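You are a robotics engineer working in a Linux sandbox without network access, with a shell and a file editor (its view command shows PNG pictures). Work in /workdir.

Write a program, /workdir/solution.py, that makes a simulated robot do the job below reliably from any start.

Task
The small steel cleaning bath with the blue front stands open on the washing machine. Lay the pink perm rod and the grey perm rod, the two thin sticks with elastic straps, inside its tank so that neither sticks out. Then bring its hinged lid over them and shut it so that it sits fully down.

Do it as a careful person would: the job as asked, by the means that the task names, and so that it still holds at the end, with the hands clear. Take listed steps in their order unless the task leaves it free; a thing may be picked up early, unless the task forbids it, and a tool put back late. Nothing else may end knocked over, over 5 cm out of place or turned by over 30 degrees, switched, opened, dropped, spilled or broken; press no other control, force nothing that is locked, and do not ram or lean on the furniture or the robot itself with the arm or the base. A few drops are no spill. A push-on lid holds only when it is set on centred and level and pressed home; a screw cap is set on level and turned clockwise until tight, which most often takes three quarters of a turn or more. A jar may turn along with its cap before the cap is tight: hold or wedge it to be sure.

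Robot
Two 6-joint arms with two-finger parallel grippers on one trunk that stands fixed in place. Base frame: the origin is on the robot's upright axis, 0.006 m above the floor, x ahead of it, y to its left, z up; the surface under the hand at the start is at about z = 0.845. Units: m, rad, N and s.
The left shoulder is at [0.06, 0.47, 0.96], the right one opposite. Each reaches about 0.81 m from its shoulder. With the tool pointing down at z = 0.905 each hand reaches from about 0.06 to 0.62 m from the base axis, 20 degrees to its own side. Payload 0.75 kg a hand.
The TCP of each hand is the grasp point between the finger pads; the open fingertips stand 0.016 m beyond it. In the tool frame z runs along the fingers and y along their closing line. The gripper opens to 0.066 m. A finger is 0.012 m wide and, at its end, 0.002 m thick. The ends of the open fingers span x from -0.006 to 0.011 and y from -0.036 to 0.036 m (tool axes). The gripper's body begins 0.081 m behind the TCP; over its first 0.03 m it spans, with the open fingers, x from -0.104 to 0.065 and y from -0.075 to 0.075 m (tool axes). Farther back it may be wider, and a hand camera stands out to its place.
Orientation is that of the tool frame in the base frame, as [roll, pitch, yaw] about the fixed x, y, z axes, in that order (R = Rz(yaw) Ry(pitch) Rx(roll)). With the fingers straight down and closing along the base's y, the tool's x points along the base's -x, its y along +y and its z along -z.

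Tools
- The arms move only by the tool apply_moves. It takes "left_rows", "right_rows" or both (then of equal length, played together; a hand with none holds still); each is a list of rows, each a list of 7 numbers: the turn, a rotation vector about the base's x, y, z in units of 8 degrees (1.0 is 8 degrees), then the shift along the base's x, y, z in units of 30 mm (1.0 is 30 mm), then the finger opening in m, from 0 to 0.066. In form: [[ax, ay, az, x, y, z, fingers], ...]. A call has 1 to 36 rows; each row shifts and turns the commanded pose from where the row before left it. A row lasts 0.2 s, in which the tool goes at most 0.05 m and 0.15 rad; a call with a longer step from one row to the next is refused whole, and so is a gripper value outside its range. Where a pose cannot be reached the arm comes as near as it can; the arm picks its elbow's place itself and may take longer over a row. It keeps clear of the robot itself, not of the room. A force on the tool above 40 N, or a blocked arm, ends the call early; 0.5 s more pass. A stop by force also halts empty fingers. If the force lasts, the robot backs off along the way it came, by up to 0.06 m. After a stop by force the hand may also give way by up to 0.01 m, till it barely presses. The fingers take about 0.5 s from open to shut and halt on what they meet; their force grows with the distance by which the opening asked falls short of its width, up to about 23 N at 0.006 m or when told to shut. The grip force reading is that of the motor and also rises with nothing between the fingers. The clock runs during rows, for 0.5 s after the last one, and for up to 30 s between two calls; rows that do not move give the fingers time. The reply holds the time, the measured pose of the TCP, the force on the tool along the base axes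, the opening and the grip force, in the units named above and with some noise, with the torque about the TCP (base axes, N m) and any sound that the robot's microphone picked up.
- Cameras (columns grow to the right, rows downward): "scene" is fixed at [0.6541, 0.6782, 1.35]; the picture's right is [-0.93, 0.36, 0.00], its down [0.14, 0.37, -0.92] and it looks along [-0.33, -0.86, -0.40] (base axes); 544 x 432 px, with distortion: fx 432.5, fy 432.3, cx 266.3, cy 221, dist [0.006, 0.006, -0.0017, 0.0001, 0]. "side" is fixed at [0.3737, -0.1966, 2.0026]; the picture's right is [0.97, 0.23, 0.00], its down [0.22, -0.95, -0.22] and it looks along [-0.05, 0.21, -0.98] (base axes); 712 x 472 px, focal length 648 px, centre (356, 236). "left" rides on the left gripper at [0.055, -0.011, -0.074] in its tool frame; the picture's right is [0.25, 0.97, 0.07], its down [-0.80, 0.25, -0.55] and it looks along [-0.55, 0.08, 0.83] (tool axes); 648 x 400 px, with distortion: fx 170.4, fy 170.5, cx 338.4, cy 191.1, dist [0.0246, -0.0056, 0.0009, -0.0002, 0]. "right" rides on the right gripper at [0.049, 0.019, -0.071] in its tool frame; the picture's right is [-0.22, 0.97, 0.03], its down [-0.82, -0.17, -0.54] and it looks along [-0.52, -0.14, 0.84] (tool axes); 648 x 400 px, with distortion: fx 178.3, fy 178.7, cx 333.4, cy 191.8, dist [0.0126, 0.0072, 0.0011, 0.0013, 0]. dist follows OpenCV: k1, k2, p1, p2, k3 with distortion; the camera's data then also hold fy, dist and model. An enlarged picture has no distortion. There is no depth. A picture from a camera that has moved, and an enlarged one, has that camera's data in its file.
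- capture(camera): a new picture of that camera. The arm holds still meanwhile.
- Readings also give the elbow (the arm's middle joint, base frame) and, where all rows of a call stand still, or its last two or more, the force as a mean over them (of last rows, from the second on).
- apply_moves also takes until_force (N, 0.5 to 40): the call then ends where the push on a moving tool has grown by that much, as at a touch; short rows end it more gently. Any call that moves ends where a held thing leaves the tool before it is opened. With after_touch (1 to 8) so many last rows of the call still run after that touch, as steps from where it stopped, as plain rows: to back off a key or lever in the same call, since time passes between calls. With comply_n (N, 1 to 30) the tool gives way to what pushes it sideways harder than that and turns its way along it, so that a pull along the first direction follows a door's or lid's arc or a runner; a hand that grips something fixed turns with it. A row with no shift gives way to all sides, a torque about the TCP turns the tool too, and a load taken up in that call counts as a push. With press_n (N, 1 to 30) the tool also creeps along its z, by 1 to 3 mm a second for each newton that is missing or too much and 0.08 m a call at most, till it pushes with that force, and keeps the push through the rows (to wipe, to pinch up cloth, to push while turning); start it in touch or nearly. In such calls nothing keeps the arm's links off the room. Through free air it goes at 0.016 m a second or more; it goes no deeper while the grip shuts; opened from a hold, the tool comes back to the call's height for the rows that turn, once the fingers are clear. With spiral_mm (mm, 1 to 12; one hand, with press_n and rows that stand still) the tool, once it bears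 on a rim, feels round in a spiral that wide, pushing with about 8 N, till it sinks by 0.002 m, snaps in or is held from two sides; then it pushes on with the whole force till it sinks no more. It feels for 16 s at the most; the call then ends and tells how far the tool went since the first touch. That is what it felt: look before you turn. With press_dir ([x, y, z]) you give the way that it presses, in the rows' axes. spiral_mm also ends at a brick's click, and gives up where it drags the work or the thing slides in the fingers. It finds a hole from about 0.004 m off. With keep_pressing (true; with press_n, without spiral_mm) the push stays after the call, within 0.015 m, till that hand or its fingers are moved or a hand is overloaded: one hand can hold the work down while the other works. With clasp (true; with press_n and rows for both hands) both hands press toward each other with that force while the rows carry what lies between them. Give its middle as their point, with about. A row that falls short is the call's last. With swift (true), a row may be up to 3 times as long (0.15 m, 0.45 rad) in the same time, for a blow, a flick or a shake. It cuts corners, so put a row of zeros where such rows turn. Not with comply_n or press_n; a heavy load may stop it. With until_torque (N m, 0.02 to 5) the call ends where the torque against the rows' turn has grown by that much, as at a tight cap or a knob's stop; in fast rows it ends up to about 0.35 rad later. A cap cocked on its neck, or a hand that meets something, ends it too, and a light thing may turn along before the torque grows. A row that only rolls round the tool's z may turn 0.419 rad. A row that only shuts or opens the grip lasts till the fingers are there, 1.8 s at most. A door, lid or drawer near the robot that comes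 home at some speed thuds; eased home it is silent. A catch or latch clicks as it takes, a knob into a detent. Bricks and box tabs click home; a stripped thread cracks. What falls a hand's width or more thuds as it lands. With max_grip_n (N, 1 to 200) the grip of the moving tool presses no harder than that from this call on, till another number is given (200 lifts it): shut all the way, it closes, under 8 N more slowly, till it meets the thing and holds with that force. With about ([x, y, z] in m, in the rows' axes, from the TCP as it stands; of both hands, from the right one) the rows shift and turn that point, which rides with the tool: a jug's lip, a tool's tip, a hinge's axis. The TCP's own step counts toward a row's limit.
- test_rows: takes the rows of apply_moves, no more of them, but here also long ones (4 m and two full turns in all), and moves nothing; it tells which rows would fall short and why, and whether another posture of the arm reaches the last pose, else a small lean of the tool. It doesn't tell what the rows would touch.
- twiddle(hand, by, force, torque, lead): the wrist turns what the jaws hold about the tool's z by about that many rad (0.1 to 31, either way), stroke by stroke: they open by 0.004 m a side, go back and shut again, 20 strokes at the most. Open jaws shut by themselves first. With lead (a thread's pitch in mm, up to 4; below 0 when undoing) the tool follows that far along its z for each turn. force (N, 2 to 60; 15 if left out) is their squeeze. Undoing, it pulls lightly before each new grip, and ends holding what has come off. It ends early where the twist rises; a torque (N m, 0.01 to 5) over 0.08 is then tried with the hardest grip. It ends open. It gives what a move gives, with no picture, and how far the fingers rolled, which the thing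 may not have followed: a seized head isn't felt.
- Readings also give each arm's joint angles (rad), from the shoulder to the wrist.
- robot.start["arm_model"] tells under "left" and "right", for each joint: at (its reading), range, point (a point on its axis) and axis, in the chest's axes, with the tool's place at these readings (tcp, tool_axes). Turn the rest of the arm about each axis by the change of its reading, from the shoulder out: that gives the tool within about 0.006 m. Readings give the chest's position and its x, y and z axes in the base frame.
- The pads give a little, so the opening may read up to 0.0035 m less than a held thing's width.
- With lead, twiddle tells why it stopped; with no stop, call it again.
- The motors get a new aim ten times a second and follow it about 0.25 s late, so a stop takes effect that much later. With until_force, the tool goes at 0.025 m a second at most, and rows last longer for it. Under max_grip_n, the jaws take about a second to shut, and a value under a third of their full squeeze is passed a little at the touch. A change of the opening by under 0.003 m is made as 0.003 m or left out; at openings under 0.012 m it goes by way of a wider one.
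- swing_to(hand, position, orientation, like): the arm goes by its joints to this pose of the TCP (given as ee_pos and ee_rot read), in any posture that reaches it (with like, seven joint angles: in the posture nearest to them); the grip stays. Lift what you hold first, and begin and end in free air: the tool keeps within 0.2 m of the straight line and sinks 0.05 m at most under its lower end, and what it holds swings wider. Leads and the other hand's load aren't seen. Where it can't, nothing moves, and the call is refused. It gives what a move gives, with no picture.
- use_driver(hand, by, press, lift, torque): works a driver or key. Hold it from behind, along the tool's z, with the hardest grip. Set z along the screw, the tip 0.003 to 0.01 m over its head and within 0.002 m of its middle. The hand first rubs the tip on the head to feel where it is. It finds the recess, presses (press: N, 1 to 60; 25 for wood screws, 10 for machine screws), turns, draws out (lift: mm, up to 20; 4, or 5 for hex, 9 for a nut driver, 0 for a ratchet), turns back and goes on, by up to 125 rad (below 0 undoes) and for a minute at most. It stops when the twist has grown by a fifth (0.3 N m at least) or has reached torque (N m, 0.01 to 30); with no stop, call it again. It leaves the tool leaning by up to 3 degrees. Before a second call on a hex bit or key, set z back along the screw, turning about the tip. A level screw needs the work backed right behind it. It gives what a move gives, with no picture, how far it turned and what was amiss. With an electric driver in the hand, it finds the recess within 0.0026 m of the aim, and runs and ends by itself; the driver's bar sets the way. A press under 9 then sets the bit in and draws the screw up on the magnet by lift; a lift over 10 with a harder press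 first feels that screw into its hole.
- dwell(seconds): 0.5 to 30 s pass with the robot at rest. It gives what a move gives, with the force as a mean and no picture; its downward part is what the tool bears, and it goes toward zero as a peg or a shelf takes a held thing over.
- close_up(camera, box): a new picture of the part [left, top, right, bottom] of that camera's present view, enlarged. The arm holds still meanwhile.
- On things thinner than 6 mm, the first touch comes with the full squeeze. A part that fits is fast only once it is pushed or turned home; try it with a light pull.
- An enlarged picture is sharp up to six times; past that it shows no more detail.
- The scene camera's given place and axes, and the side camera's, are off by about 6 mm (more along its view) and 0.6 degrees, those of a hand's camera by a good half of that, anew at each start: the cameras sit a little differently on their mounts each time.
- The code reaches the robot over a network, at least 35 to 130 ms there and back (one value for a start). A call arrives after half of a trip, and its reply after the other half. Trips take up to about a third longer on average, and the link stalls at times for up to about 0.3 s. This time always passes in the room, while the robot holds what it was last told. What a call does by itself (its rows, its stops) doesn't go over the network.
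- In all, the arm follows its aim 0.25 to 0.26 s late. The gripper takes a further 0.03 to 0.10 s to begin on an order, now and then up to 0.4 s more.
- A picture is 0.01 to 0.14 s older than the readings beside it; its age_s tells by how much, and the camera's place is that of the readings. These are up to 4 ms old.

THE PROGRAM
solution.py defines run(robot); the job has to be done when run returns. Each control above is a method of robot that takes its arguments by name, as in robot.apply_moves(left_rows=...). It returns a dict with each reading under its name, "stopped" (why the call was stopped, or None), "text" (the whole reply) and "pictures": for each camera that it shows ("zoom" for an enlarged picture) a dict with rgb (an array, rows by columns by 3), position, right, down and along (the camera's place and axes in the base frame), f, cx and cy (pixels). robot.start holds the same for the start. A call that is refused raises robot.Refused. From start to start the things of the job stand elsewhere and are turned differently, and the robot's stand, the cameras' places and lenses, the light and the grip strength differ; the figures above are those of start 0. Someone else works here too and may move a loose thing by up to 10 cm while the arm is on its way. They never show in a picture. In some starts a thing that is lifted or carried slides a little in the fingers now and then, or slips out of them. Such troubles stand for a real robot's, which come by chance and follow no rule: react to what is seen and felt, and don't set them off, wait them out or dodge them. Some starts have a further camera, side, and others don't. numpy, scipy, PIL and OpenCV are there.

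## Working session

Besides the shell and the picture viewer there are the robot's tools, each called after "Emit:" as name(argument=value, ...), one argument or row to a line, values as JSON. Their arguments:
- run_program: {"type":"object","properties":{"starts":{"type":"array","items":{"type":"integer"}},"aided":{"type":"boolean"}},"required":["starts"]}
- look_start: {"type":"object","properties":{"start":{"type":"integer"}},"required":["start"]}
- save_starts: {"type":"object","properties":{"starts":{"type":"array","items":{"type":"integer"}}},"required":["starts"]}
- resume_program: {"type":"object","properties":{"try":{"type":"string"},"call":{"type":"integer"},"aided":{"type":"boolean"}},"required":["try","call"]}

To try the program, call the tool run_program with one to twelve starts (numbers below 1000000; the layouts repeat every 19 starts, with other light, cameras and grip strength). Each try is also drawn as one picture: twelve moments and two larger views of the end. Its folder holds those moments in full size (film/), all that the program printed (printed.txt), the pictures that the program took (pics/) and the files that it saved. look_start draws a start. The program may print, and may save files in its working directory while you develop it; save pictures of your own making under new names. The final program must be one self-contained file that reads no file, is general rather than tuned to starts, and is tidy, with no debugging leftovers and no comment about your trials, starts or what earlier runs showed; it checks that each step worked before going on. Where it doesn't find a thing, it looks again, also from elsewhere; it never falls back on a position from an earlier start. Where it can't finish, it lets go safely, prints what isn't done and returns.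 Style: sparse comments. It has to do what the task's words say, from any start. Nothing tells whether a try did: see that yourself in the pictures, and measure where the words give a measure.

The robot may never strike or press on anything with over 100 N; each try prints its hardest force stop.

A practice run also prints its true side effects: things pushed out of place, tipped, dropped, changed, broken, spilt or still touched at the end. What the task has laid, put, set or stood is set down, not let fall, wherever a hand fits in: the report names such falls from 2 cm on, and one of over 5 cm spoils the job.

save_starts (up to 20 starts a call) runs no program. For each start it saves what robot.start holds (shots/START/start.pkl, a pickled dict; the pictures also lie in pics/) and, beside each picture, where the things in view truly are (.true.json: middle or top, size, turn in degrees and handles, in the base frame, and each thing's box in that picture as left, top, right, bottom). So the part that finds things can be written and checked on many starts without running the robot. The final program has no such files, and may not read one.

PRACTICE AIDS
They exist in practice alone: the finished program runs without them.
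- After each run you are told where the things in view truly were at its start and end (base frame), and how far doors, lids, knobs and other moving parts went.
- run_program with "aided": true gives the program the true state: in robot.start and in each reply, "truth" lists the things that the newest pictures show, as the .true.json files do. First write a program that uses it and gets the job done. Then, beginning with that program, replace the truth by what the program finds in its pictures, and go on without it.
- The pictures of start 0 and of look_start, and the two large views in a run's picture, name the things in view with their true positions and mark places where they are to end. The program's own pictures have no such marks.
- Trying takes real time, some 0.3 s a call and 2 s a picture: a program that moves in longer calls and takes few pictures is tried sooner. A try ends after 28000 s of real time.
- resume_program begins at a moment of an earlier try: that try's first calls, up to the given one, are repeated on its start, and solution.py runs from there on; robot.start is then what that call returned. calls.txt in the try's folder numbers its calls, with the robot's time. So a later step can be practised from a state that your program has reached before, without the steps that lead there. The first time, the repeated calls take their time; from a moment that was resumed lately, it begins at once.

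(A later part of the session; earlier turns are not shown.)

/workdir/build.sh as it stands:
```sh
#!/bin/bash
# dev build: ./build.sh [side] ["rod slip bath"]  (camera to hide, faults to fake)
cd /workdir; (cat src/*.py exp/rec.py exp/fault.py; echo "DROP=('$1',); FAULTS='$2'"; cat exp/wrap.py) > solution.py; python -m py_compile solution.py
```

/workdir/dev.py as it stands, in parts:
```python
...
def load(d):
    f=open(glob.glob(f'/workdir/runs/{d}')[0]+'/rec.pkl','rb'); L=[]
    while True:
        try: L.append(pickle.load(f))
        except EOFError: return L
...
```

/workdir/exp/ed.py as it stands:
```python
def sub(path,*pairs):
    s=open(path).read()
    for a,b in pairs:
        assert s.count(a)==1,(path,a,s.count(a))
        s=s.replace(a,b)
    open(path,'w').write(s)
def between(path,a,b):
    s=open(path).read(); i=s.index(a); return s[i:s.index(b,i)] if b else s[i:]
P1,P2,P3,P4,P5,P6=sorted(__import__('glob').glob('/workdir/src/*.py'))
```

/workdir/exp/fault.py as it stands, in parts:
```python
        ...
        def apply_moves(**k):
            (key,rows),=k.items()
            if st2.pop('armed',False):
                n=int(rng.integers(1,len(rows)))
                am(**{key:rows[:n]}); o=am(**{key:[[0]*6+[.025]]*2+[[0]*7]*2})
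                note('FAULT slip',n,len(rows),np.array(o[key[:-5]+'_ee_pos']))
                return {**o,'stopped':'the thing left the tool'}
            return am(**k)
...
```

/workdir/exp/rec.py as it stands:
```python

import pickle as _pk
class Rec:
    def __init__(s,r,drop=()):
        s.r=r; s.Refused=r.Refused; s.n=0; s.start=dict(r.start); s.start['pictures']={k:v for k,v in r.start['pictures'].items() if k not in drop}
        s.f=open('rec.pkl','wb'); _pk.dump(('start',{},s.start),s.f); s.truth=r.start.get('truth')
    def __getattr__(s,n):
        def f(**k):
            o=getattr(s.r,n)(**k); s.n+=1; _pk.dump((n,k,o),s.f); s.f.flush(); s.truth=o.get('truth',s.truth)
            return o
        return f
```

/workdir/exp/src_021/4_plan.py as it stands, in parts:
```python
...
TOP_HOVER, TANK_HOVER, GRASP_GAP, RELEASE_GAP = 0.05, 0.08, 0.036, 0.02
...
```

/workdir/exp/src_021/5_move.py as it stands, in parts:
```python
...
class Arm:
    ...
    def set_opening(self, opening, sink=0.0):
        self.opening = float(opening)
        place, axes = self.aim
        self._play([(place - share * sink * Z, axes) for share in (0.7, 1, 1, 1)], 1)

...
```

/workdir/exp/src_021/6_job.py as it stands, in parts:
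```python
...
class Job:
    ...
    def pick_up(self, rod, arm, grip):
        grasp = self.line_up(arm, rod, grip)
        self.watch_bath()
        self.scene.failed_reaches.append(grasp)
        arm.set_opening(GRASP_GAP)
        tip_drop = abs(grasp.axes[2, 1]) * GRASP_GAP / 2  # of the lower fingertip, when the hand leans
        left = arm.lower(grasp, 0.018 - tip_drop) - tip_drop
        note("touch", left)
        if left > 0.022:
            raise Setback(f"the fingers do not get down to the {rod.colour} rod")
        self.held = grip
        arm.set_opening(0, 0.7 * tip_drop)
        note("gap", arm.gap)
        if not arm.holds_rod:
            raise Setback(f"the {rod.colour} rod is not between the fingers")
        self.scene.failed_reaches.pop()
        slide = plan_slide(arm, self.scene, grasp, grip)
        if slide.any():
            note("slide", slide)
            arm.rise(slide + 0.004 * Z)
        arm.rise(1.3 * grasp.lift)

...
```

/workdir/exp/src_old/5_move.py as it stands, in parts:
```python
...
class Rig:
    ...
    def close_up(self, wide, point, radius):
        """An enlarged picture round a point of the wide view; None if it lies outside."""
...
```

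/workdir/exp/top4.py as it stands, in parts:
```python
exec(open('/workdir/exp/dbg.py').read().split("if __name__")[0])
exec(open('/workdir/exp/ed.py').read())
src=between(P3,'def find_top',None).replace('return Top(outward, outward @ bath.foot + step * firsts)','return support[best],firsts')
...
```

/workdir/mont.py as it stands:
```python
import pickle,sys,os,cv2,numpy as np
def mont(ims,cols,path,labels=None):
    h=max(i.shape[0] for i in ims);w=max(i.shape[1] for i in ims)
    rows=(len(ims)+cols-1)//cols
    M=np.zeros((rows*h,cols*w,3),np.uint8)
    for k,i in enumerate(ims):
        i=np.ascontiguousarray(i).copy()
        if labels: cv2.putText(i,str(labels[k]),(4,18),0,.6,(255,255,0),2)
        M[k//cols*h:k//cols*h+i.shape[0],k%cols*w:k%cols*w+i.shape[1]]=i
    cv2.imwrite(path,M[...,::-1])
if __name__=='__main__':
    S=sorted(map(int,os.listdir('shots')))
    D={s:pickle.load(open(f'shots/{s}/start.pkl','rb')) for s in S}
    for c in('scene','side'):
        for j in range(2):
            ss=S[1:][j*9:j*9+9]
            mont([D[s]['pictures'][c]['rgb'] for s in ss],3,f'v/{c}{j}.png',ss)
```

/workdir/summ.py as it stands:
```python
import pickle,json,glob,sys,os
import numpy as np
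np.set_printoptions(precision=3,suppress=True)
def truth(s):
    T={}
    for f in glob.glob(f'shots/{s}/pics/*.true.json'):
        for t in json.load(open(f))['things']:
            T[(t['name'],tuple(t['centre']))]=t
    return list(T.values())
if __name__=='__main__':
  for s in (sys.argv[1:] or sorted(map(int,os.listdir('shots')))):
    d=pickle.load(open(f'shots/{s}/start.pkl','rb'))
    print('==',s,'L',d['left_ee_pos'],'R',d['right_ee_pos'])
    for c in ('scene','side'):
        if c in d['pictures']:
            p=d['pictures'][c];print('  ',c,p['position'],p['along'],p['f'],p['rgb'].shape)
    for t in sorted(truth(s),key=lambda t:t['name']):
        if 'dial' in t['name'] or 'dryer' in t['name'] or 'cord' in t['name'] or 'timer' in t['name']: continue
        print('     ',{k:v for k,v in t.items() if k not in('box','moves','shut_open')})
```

```bash
cd /workdir && cat src/2_bath.py
```

```text
# ---------------------------------------------------------------- pictures

EDGE_BINS = 12


class View:
    """A picture without distortion, with a correction (turn, shift) of its camera's given pose."""

    def __init__(self, camera, picture, robot_parts):
        self.camera, self.slack = camera, camera.slack
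        self.posture = camera.arm and camera.arm.model.solve(*camera.arm.pose)
        self.focal = np.array([picture["f"], picture.get("fy", picture["f"])])
        self.middle = np.array([picture["cx"], picture["cy"]]) - 0.5
        self.given_origin, self.given_axes = self.origin, self.axes = camera.true_pose(*picture_pose(picture))
        self.fix = np.zeros(6)
        rgb = np.ascontiguousarray(picture["rgb"], np.uint8)
        if picture.get("dist") is not None:
            lens = np.vstack([np.column_stack([np.diag(self.focal), self.middle]), Z])
            maps = cv2.initUndistortRectifyMap(lens, np.array(picture["dist"], float), None, lens,
                                               rgb.shape[1::-1], cv2.CV_32FC1)
            rgb = cv2.remap(rgb, *maps, cv2.INTER_CUBIC, borderMode=cv2.BORDER_REPLICATE)
        self.size = np.array(rgb.shape[1::-1])
        self.tone = np.log(cv2.GaussianBlur(rgb.astype(np.float32), (0, 0), 0.7) + 12)
        self.free = self._uncovered(robot_parts)
        self.edge_distance = self._edge_distance()

    def _uncovered(self, robot_parts):
        covered = np.zeros(self.tone.shape[:2], np.uint8)
        for part in robot_parts:
            ahead = part[self.depth(part) > 0.004]
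            if len(ahead) > 2:
                cv2.fillConvexPoly(covered, cv2.convexHull(self.project(ahead).astype(np.int32)), 1)
        dark = self.tone.max(-1) < np.percentile(self.tone, 95) - 0.6
        margin = int(0.06 * self.focal[0]) if self.camera.arm else 2
        return ~(dark & (cv2.dilate(covered, np.ones((2 * margin + 1,) * 2, np.uint8)) > 0))

    def _edge_distance(self):
        """For each direction, the distance in pixels to the nearest edge that runs that way."""
        slopes = np.stack([cv2.Scharr(self.tone, -1, *order) / 32 for order in ((1, 0), (0, 1))], -1)
        red, green, blue = np.moveaxis(slopes, 2, 0)
        self.slope = grey = slopes.mean(2)
        for tint in (0.4 * (blue - red), red - green):
            self.slope = np.where((norm(tint) > norm(self.slope) + 0.01)[..., None], tint, self.slope)
        self.slope *= cv2.erode(self.free.astype(np.uint8), np.ones((5, 5), np.uint8))[..., None]
        self.faint = max(0.01, 3 * np.percentile(norm(grey), 40))
        steep = (self.slope * 100 / self.faint).astype(np.int16)
        edges = cv2.Canny(steep[..., 0].copy(), steep[..., 1].copy(), 100, 200, L2gradient=True) > 0
        course = np.arctan2(self.slope[..., 0], -self.slope[..., 1])
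        step = np.pi / EDGE_BINS
        blank = [~edges | (np.abs(wrap(course - k * step, np.pi)) > step) for k in range(EDGE_BINS)]
        return np.stack([cv2.distanceTransform(b.astype(np.uint8), cv2.DIST_L2, 5) for b in blank]).clip(0, 999)

    def fixed(self, fix):
        view = copy.copy(self)
        view.fix = np.array(fix, float)
        view.axes, view.origin = turn(view.fix[:3]) @ self.given_axes, self.given_origin + view.fix[3:]
        return view

    def depth(self, points):
        return (points - self.origin) @ self.axes[:, 2]

    def scale(self, point):
        """Pixels per metre."""
        return self.focal[0] / max(self.depth(point), 0.6 * norm(point - self.origin))

    def project(self, points):
        local = (points - self.origin) @ self.axes
        return np.clip(local[..., :2] / np.maximum(local[..., 2:], 1e-4) * self.focal + self.middle, -2e4, 2e4)

    def pick(self, image, pixels):
        index = np.clip(np.rint(pixels), 0, self.size - 1).astype(int)
        return image[index[..., 1], index[..., 0]]

    def blend(self, image, pixels):
        flat = pixels.reshape(-1, 2)
        padded = np.resize(flat, (len(flat) // 1024 + 1, 1024, 2)).astype(np.float32)
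        values = cv2.remap(image, padded, None, cv2.INTER_LINEAR, borderMode=cv2.BORDER_REPLICATE)
        return values.reshape(-1, *image.shape[2:])[:len(flat)].reshape(pixels.shape[:-1] + image.shape[2:])

    def shows(self, pixels):
        return ((pixels > 1) & (pixels < self.size - 2)).all(-1) & self.pick(self.free, pixels)

    def edge_reward(self, tolerance):
        """Nearness to an edge of each direction, less what chance would give thereabouts."""
        near = np.exp(-0.5 * (self.edge_distance / np.float32(tolerance)) ** 2)
        return np.stack([layer - cv2.blur(layer, (int(20 * tolerance) | 1,) * 2) for layer in near])


# ---------------------------------------------------------------- the bath

HALF_LENGTH, HALF_WIDTH, RIM, FLOAT_LEVEL, TANK_FLOOR = 0.1, 0.066, 0.121, 0.092, 0.062
HINGE = np.array([0, HALF_WIDTH, 0.128])
LID_MIDDLE, LID_HALF = np.array([0, -0.0679, -0.0025]), np.array([0.1, 0.0644, 0.0015])
HANDLE_RADIUS = 0.0037
TIMER = np.array([0.05, -0.073, 0.055])


def outline(*paths, spacing=0.012):
    """Evenly spread points on polylines and the short strokes they stand for."""
    points, strokes = [], []
    for path in paths:
        for start, end in itertools.pairwise(np.array(path, float)):
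            count = max(1, round(norm(end - start) / spacing))
            points += [start + (end - start) * (k + 0.5) / count for k in range(count)]
            strokes += [(end - start) / count] * count
    return np.array(points), np.array(strokes)


def ring(corners, z):
    """A level closed polyline, mirrored from its first quarter."""
    half = [*corners, *[(-x, y) for x, y in reversed(corners)]]
    return [(x, y, z) for x, y in [*half, *[(-x, -y) for x, y in half], half[0]]]


BODY_EDGES = outline(
    *[ring([(HALF_LENGTH, HALF_WIDTH)], z) for z in (0.008, 0.062, RIM)],
    ring([(0.092, 0.057)], RIM),
    ring([(0.0895, 0.034), (0.081, 0.0485), (0.058, 0.0545)], RIM),
    *[[(x, y, 0.008), (x, y, RIM)] for x, y, _ in ring([(HALF_LENGTH, HALF_WIDTH)], 0)[:4]],
    [(x, -HALF_WIDTH, 0.0565 + z) for x, z, _ in ring([(0.0925, 0.0425)], 0)])
LID_EDGES = outline(*[LID_MIDDLE + ring([LID_HALF[:2]], side * LID_HALF[2]) for side in (-1, 1)])
HANDLE_LINE = outline([(side * x, -0.1063, z) for side in (-1, 1)
                       for x, z in ((0.0255, 0.001), (0.025, 0.017), (0.0185, 0.0238))[::-side]])


@dataclass(frozen=True)
class Bath:
    """Own frame: origin under the middle, y toward the hinge. The lid's frame is the same when shut."""
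    x: float
    y: float
    z: float
    yaw: float
    lid: float

    @property
    def numbers(self):
        return np.array([self.x, self.y, self.z, self.yaw, self.lid])

    @property
    def foot(self):
        return self.numbers[:3]

    @property
    def top(self):
        return self.foot + RIM * Z

    @property
    def axes(self):
        return about(Z, self.yaw)

    def to_base(self, points):
        return self.foot + np.asarray(points) @ self.axes.T

    def to_own(self, points):
        return (points - self.foot) @ self.axes

    def own_edges(self, eye=None):
        """Edge points and their strokes, with the handle's outline if it is known from where it is seen."""
        swing = about(X, -self.lid).T
        parts = [BODY_EDGES, (HINGE + LID_EDGES[0] @ swing, LID_EDGES[1] @ swing)]
        if eye is not None:
            points, strokes = HINGE + HANDLE_LINE[0] @ swing, HANDLE_LINE[1] @ swing
            flank = HANDLE_RADIUS * unit(np.cross(strokes, points - self.to_own(eye)))
            parts += [(points + flank, strokes), (points - flank, strokes)]
        return np.concatenate(parts, axis=1)

    def shift_from(self, other):
        return norm(self.to_base(self.own_edges()[0]) - other.to_base(other.own_edges()[0])).max()

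    def hides_own(self, points, eye, margin=-0.0007):
        """Whether the body or the lid lies between the eye and points, all in the bath's frame."""
        def crosses(start, end, centre, half):
            ends = [(np.add(centre, side * np.array(half)) - start) / (end - start + 1e-12) for side in (-1, 1)]
            enter = reduce(np.maximum, np.moveaxis(np.minimum(*ends), -1, 0))
            leave = reduce(np.minimum, np.moveaxis(np.maximum(*ends), -1, 0))
            return (enter < leave) & (leave > 0) & (enter < 1)

        swing, sight = about(X, -self.lid), eye - points
        at_rim = points + scaled((RIM - points[..., 2]) / np.maximum(sight[..., 2], 1e-6), sight)
        through_opening = (tank_room(points) > 0) & (tank_room(at_rim) > margin)
        return (crosses(points, eye, Z * RIM / 2, np.add((HALF_LENGTH, HALF_WIDTH, RIM / 2), margin)) & ~through_opening
                | crosses((points - HINGE) @ swing, (eye - HINGE) @ swing, LID_MIDDLE, LID_HALF + margin))

    def hides(self, points, eye, margin=0.0):
        return self.hides_own(self.to_own(points), self.to_own(eye), margin)

    def leaves_seen(self, view, points, margin=0.002):
        """Whether points are in the picture, with neither the robot nor the bath before them."""
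        return view.shows(view.project(points)) & ~self.hides(points, view.origin, margin)

    def edges_in(self, view):
        """Pixels of the edge points, their strokes in pixels and which of them can be seen."""
        points, strokes = self.own_edges(view.origin)
        pixels = view.project(self.to_base(points))
        seen = view.shows(pixels) & ~self.hides_own(points, self.to_own(view.origin))
        return pixels, 10 * (view.project(self.to_base(points + strokes / 10)) - pixels), seen

    def body_distance(self, points):
        own = self.to_own(points)
        wall = np.maximum(box_distance(own, (0, 0), (HALF_LENGTH, HALF_WIDTH)), tank_room(own))
        return np.minimum(corner_distance(wall, own[..., 2] - RIM), norm(own - TIMER) - 0.024)

    def lid_distance(self, points, angle=None):
        own = (self.to_own(points) - HINGE) @ about(-X, self.lid if angle is None else angle)
        return np.minimum(box_distance(own, LID_MIDDLE, LID_HALF + 0.001),
                          box_distance(own, (0, -0.107, 0.013), (0.03, 0.005, 0.014)))


def tank_room(own):
    """How far points in the bath's frame lie within the tank's walls."""
    return 0.025 - box_distance(own, (0, 0), (0.06, 0.0255))


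LIKELY_BATH = Bath(0.45, 0.0, SURFACE, 0.0, np.radians(96))  # the middle of the search
ANY_BATH = np.array([1.0, 1.0, 0.008, 1e3, 0.15])  # doubt in x, y, z, yaw and lid
SHIFTED_BATH = np.array([0.05, 0.05, 1e-4, 0.3, 0.1])
SAME_BATH = np.array([0.004, 0.004, 3e-4, 0.03, 0.04])
KNOWN_BATH = np.array([1e-4, 1e-4, 1e-4, 1e-4, 0.02])


def direction_bins(strokes):
    return np.rint(np.arctan2(strokes[..., 1], strokes[..., 0]) * EDGE_BINS / np.pi).astype(int) % EDGE_BINS


def edge_match(bath, view):
    """The share of the bath's visible edges found in the picture, and their visible length in metres."""
    pixels, strokes, seen = bath.edges_in(view)
    scale = view.scale(bath.top)
    column, row = np.rint(pixels[seen]).astype(int).T
    miss = view.edge_distance[direction_bins(strokes[seen]), row, column]
    lengths = np.minimum(norm(strokes[seen]) / scale, 0.014)
    found = lengths @ np.exp(-0.5 * (miss / max(1.2, 0.0015 * scale)) ** 2)
    return found / (lengths.sum() + 0.05), lengths.sum()


def shows_bath(view, bath):
    share, length = edge_match(bath, view)
    return (share - 0.48) * length > 0.09


def nearest_edges(bath, view, reach):
    """For each edge point the picture's edge next to it: its pixel, its normal and a weight."""
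    pixels, strokes, seen = bath.edges_in(view)
    scale = view.scale(bath.top)
    along = unit(strokes)
    normals = along[:, ::-1] * [-1, 1]
    spread = max(1.2, reach * scale)
    steps = np.linspace(-2 * spread, 2 * spread, 2 * int(max(8, 2 * spread)) + 1)
    slopes = view.blend(view.slope, pixels[:, None] + steps[:, None] * normals[:, None])
    strength = np.maximum(np.abs((slopes * normals[:, None]).sum(-1))
                          - 2 * np.abs((slopes * along[:, None]).sum(-1)), 0)
    crest = (strength >= np.roll(strength, 1, 1)) & (strength >= np.roll(strength, -1, 1))
    merit = crest * strength ** 2 / (strength ** 2 + (1.5 * view.faint) ** 2) * np.exp(-0.5 * (steps / spread) ** 2)
    weights = seen * merit.max(1) * np.minimum(norm(strokes) / scale / 0.012, 1)
    noise = max(1.5, 0.002 * scale)
    return pixels + steps[merit.argmax(1), None] * normals, normals * np.sqrt(weights)[:, None] / noise


def fit_bath(bath, views, prior=LIKELY_BATH, doubt=ANY_BATH, reaches=(8, 6, 5, 4, 3, 2, 2, 1.5)):
    """Adjust the bath and the cameras' corrections together till the edges agree."""
    def unpack(state):
        return Bath(*state[:5]), [view.fixed(fix) for view, fix in zip(views, state[5:].reshape(-1, 6))]

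    def misfit(state, targets):
        trial, cameras = unpack(state)
        misses = [((view.project(trial.to_base(trial.own_edges(view.origin)[0])) - pixels) * normals).sum(-1)
                  for view, (pixels, normals) in zip(cameras, targets)]
        fixes = [view.fix / view.slack for view in cameras]
        return np.concatenate([*misses, (state[:5] - prior.numbers) / doubt, *fixes])

    state = np.concatenate([bath.numbers] + [view.fix for view in views])
    for millimetres in reaches:
        trial, cameras = unpack(state)
        targets = [nearest_edges(trial, view, millimetres / 1000) for view in cameras]
        now = misfit(state, targets)
        slopes = np.column_stack([(misfit(state + 1e-5 * step, targets) - now) / 1e-5
                                  for step in np.eye(len(state))])
        state = state - np.linalg.lstsq(slopes, now, rcond=None)[0]
    return unpack(state)


def search_bath(view, like=LIKELY_BATH, reach=0.5):
    """Likely poses, from one picture, of a bath like that one and within reach of it."""
    cell = 0.048
    yaws = np.radians(np.arange(-180, 180, 5))
    spins = about(Z, yaws)
    points, strokes = (values[::2] for values in like.own_edges())
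    turned, turned_ends = points @ inverse(spins), (points + strokes) @ inverse(spins)
    reward = view.edge_reward(max(1.3, 0.004 * view.scale(like.top))).ravel()
    shifts = grid(*[np.arange(0.003 - cell / 2, cell / 2, 0.006)] * 2, [0])
    width, height = view.size
    poses, scores = [], []
    feet = grid(np.arange(0.25, 0.8, cell), np.arange(-0.36, 0.37, cell), [like.z])
    for foot in feet[norm(feet - like.foot) < reach]:
        top = foot + RIM * Z
        pixels = view.project(foot + turned)
        lines = view.project(foot + turned_ends) - pixels
        seen = view.shows(pixels) & ~like.hides_own(points, ((view.origin - foot) @ spins)[:, None])
        weights = seen * np.minimum(norm(lines) / view.scale(top), 0.014)
        index = direction_bins(lines) * width * height + np.rint(pixels).astype(int) @ [1, width]
        offsets = np.rint(view.project(top + shifts) - view.project(top)).astype(int) @ [1, width]
        total = np.einsum("yp,yps->ys", weights, reward.take(index[..., None] + offsets, mode="clip"))
        poses.append(np.column_stack([foot + shifts[total.argmax(1)], yaws]))
        scores.append(total.max(1) / np.sqrt(weights.sum(1) + 0.3))
    poses = np.vstack(poses)
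    return [Bath(*poses[k], like.lid) for k in peaks(poses, np.concatenate(scores), (0.025, 0.025, 1, 0.2), 8)]


def register(bath, view, sweep=0.15):
    """Find how a camera is really turned from the bath in its picture."""
    points, _ = bath.own_edges(view.origin)
    _, strokes, _ = bath.edges_in(view)
    seen = ~bath.hides_own(points, bath.to_own(view.origin))
    rays = bath.to_base(points[seen]) - view.origin
    ahead = unit(bath.top - view.origin)
    across = unit(np.cross(ahead, view.axes[:, 1]))
    swings = np.linspace(-sweep, sweep, 27)
    trials = grid(swings, swings, np.linspace(-0.7 * sweep, 0.7 * sweep, 7))
    turns = turn(trials @ [across, np.cross(ahead, across), ahead])
    pixels = view.project(view.origin + rays @ turns)
    column, row = np.moveaxis(np.clip(np.rint(pixels), 0, view.size - 1).astype(int), -1, 0)
    scale = view.scale(bath.top)
    reward = view.edge_reward(max(1.3, 0.004 * scale))[direction_bins(strokes[seen]), row, column]
    scores = (reward * view.shows(pixels)) @ np.minimum(norm(strokes[seen]) / scale, 0.014)
    fits = []
    for k in peaks(trials, scores, sweep * np.array([0.12, 0.12, 0.3]), 8):
        trial = view.fixed([*turn_vector(turns[k] @ turn(view.fix[:3])), *view.fix[3:]])
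        found, (camera,) = fit_bath(bath, [trial], bath, KNOWN_BATH)
        fits.append((found, camera))
    return max(fits, key=lambda fit: evidence(fit[0], [fit[1]]))


def evidence(bath, views):
    """Matched edge length beyond chance, less a price for unlikely camera corrections."""
    total = 0.0
    for view in views:
        share, length = edge_match(bath, view)
        total += (share - 0.4) * length - 0.004 * norm(view.fix / view.slack) ** 2
    return total


def refine_bath(guesses, views):
    """The bath and corrected views that fit best near a guess, or the first one turned about, if they fit well."""
    guesses = [*guesses, replace(guesses[0], yaw=guesses[0].yaw + np.pi, lid=LIKELY_BATH.lid)]
    fits = [fit_bath(guess, [register(guess, view, 3.3 * view.slack[0])[1] for view in views]) for guess in guesses]
    bath, views = max(fits, key=lambda fit: evidence(*fit))
    bath, views = fit_bath(measure_lid(bath, views), views)
    return (bath, views) if evidence(bath, views) > 0.3 else None


def locate_bath(views):
    fits = sorted((fit_bath(guess, [view]) for view in views for guess in search_bath(view)),
                  key=lambda fit: -evidence(*fit))
    return refine_bath([bath for bath, _ in fits[:3]], views)


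def measure_lid(bath, views):
    """The bath with its lid at the angle that the pictures show."""
    angle = max(np.radians(np.arange(0, 103, 1.5)), key=lambda lid: evidence(replace(bath, lid=lid), views))
    bath = replace(bath, lid=angle)
    bath, _ = fit_bath(bath, views, bath, SAME_BATH, (3, 3, 2, 2, 1.5))
    return replace(bath, lid=max(bath.lid, 0))


def track_bath(bath, views):
    """The bath that fits best if it has been shifted, or its lid swung, before cameras whose poses are known."""
    def refit(guess):
        return fit_bath(guess, views, guess, SHIFTED_BATH)

    guesses = [bath] + [replace(guess, yaw=bath.yaw + wrap(guess.yaw - bath.yaw, np.pi))
                        for view in views for lid in (bath.lid, 0)
                        for guess in search_bath(view, replace(bath, lid=lid), 0.14)]
    fits = sorted(map(refit, guesses), key=lambda fit: -evidence(*fit))
    return max((refit(measure_lid(*fit)) for fit in fits[:3]), key=lambda fit: evidence(*fit))
```

```bash
cd /workdir && python - <<'E'
from dev import *
L=load('021_start190014')
for n in (109,118,119):
    o=L[n][2]
    if 'right_ee_pos' not in o: o=L[n-1][2]
    print(n,np.round(o['right_ee_pos'],4)); print(np.round(Rotation.from_euler('xyz',o['right_ee_rot']).as_matrix().T,2))
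E
cat > solution.py <<'E'
def run(robot):
    def go(gap, sink):
        rows=[[0,0,0,0,0,-s*sink/0.03,gap] for s in (0.7,0.3,0,0)]
        r=robot.apply_moves(right_rows=rows); print(r['right_ee_pos'],r['right_finger_gap'],r['right_contact_force'])
    print(robot.start['right_ee_pos'])
    robot.close_up(camera='right',box=[220,130,440,270])
    go(0.024,0.003)
    robot.close_up(camera='right',box=[220,130,440,270])
    go(0,0.0042)
    robot.close_up(camera='right',box=[220,130,440,270])
E
```

```text
109 [0.32  0.076 0.922]
[[ 0.19 -0.98  0.08]
 [-0.83 -0.21 -0.51]
 [ 0.52  0.03 -0.85]]
118 [0.333 0.076 0.883]
[[ 0.2  -0.98  0.08]
 [-0.83 -0.22 -0.51]
 [ 0.52  0.04 -0.85]]
119 [0.332 0.078 0.885]
[[ 0.2  -0.98  0.07]
 [-0.83 -0.21 -0.52]
 [ 0.53  0.05 -0.85]]
```

Emit:
resume_program(
  try="021_start190014",
  call=118,
)

```text
start 190014: the program ran to its end; ended at 328 s after 5 calls; force stops 0; side effects: perm rod is still touched; picture: runs/022_start190014/film.png
truly, at the start (base frame, m): perm rod middle [0.392, 0.205, 0.864], turned 19.0 degrees; ultrasonic bath middle [0.412, -0.042, 0.918], turned 26.0 degrees; perm rod middle [0.449, -0.217, 0.864], turned 74.0 degrees; ultrasonic bath lid middle [0.379, 0.027, 1.053], turned to 100.0 degrees (shut 0.0, open 100.0); ultrasonic bath cord middle [0.39, 0.105, 0.878]; ultrasonic bath timer middle [0.49, -0.089, 0.911], turned to 0.0 degrees (shut 0.0, open 240.0); ultrasonic bath plug middle [0.47, 0.107, 0.876], turned -85.0 degrees; washer program dial middle [0.294, -0.047, 0.783], turned to -0.0 degrees (shut 0.0, open 315.0); washer soap drawer middle [0.366, 0.142, 0.776], slid to 0.0 (shut 0.0, open 0.2); washer power button middle [0.318, -0.2, 0.767], slid to -0.0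 (shut 0.0, open 0.002)
truly, at the end (base frame, m): perm rod middle [0.344, 0.06, 0.863], turned 104.0 degrees; ultrasonic bath middle [0.412, -0.042, 0.918], turned 26.0 degrees; perm rod middle [0.449, -0.217, 0.864], turned 74.0 degrees; ultrasonic bath lid middle [0.379, 0.027, 1.053], turned to 100.0 degrees (shut 0.0, open 100.0); ultrasonic bath cord middle [0.392, 0.107, 0.877]; washer soap drawer middle [0.366, 0.142, 0.776], slid to 0.0 (shut 0.0, open 0.2); ultrasonic bath plug middle [0.472, 0.107, 0.876], turned -87.0 degrees; washer program dial middle [0.294, -0.047, 0.783], turned to -0.0 degrees (shut 0.0, open 315.0); ultrasonic bath timer middle [0.49, -0.089, 0.911], turned to 0.0 degrees (shut 0.0, open 240.0); washer power button middle [0.318, -0.2, 0.767], slid to -0.0 (shut 0.0, open 0.002); washer start button middle [0.329, -0.305, 0.767], slid to -0.0 (shut 0.0, open 0.002); washer door middle [0.302, -0.053, 0.449], turned to 0.0 degrees (shut 0.0, open 130.0)
truly, parts that move: ultrasonic bath lid turns from 0 (shut) to 100 (open) degrees: 100 at the start, 100 to 100 on the way, 100 at the end; ultrasonic bath timer turns from 0 (shut) to 240 (open) degrees: 0 at the start, 0 to 0 on the way, 0 at the end; washer program dial turns from 0 (shut) to 315 (open) degrees: -0 at the start, -0 to -0 on the way, -0 at the end; washer soap drawer slides from 0 (shut) to 200 (open) mm: 0 at the start, 0 to 0 on the way, 0 at the end; washer power button slides from 0 (shut) to 2 (open) mm: -0 at the start, -0 to -0 on the way, -0 at the end; washer start button slides from 0 (shut) to 2 (open) mm: -0 at the start, -0 to -0 on the way, -0 at the end; washer door turns from 0 (shut) to 130 (open) degrees: 0 at the start, 0 to 0 on the way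, 0 at the end
[0.333, 0.0763, 0.8834]
[0.3315, 0.0762, 0.8806] 0.0239 [4.4, 17.8, 11.6]
[0.3314, 0.0771, 0.88] 0.0113 [2.8, 8.2, 9.9]
```

```bash
cd /workdir && python - <<'E'
exec(open('/workdir/exp/ed.py').read())
sub(P6,("""        arm.set_opening(0, 0.7 * tip_drop)
""","""        arm.set_opening(2 * GRASP_GAP / 3, tip_drop / 3)
        arm.set_opening(0, 0.45 * tip_drop)
"""))
E
./build.sh side; python - <<'E'
import random,glob,re
used={int(re.search(r'start(\d+)',d).group(1)) for d in glob.glob('/workdir/runs/*start*')}|{int(d.split('/')[-1]) for d in glob.glob('/workdir/shots/*')}
random.seed(88)
for rep in range(4):
    out=[]
    for L in range(19):
        if L==17: continue
        while True:
            s=19*random.randrange(1000,52000)+L
            if s not in used: used.add(s); out.append((L,s)); break
    print(out)
E
df -h /workdir | tail -1
```

```text
[(0, 513931), (1, 254962), (2, 433392), (3, 249321), (4, 797909), (5, 36941), (6, 674791), (7, 975847), (8, 886548), (9, 28737), (10, 444078), (11, 873232), (12, 596745), (13, 187733), (14, 298048), (15, 171376), (16, 876087), (18, 194103)]
[(0, 768227), (1, 234803), (2, 569090), (3, 529761), (4, 422032), (5, 853048), (6, 561760), (7, 192686), (8, 399407), (9, 223012), (10, 168255), (11, 597314), (12, 438931), (13, 94120), (14, 209223), (15, 327138), (16, 570871), (18, 266721)]
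[(0, 292144), (1, 239059), (2, 37622), (3, 311964), (4, 825478), (5, 671408), (6, 583876), (7, 675818), (8, 50168), (9, 638675), (10, 897304), (11, 489698), (12, 656272), (13, 498478), (14, 606665), (15, 643146), (16, 103224), (18, 630267)]
[(0, 201913), (1, 495160), (2, 36007), (3, 191656), (4, 176210), (5, 552468), (6, 406397), (7, 912938), (8, 824095), (9, 44773), (10, 184443), (11, 148439), (12, 708978), (13, 662068), (14, 125186), (15, 498518), (16, 374886), (18, 439260)]
/dev/vda        252G   13G   69G  16% /
```

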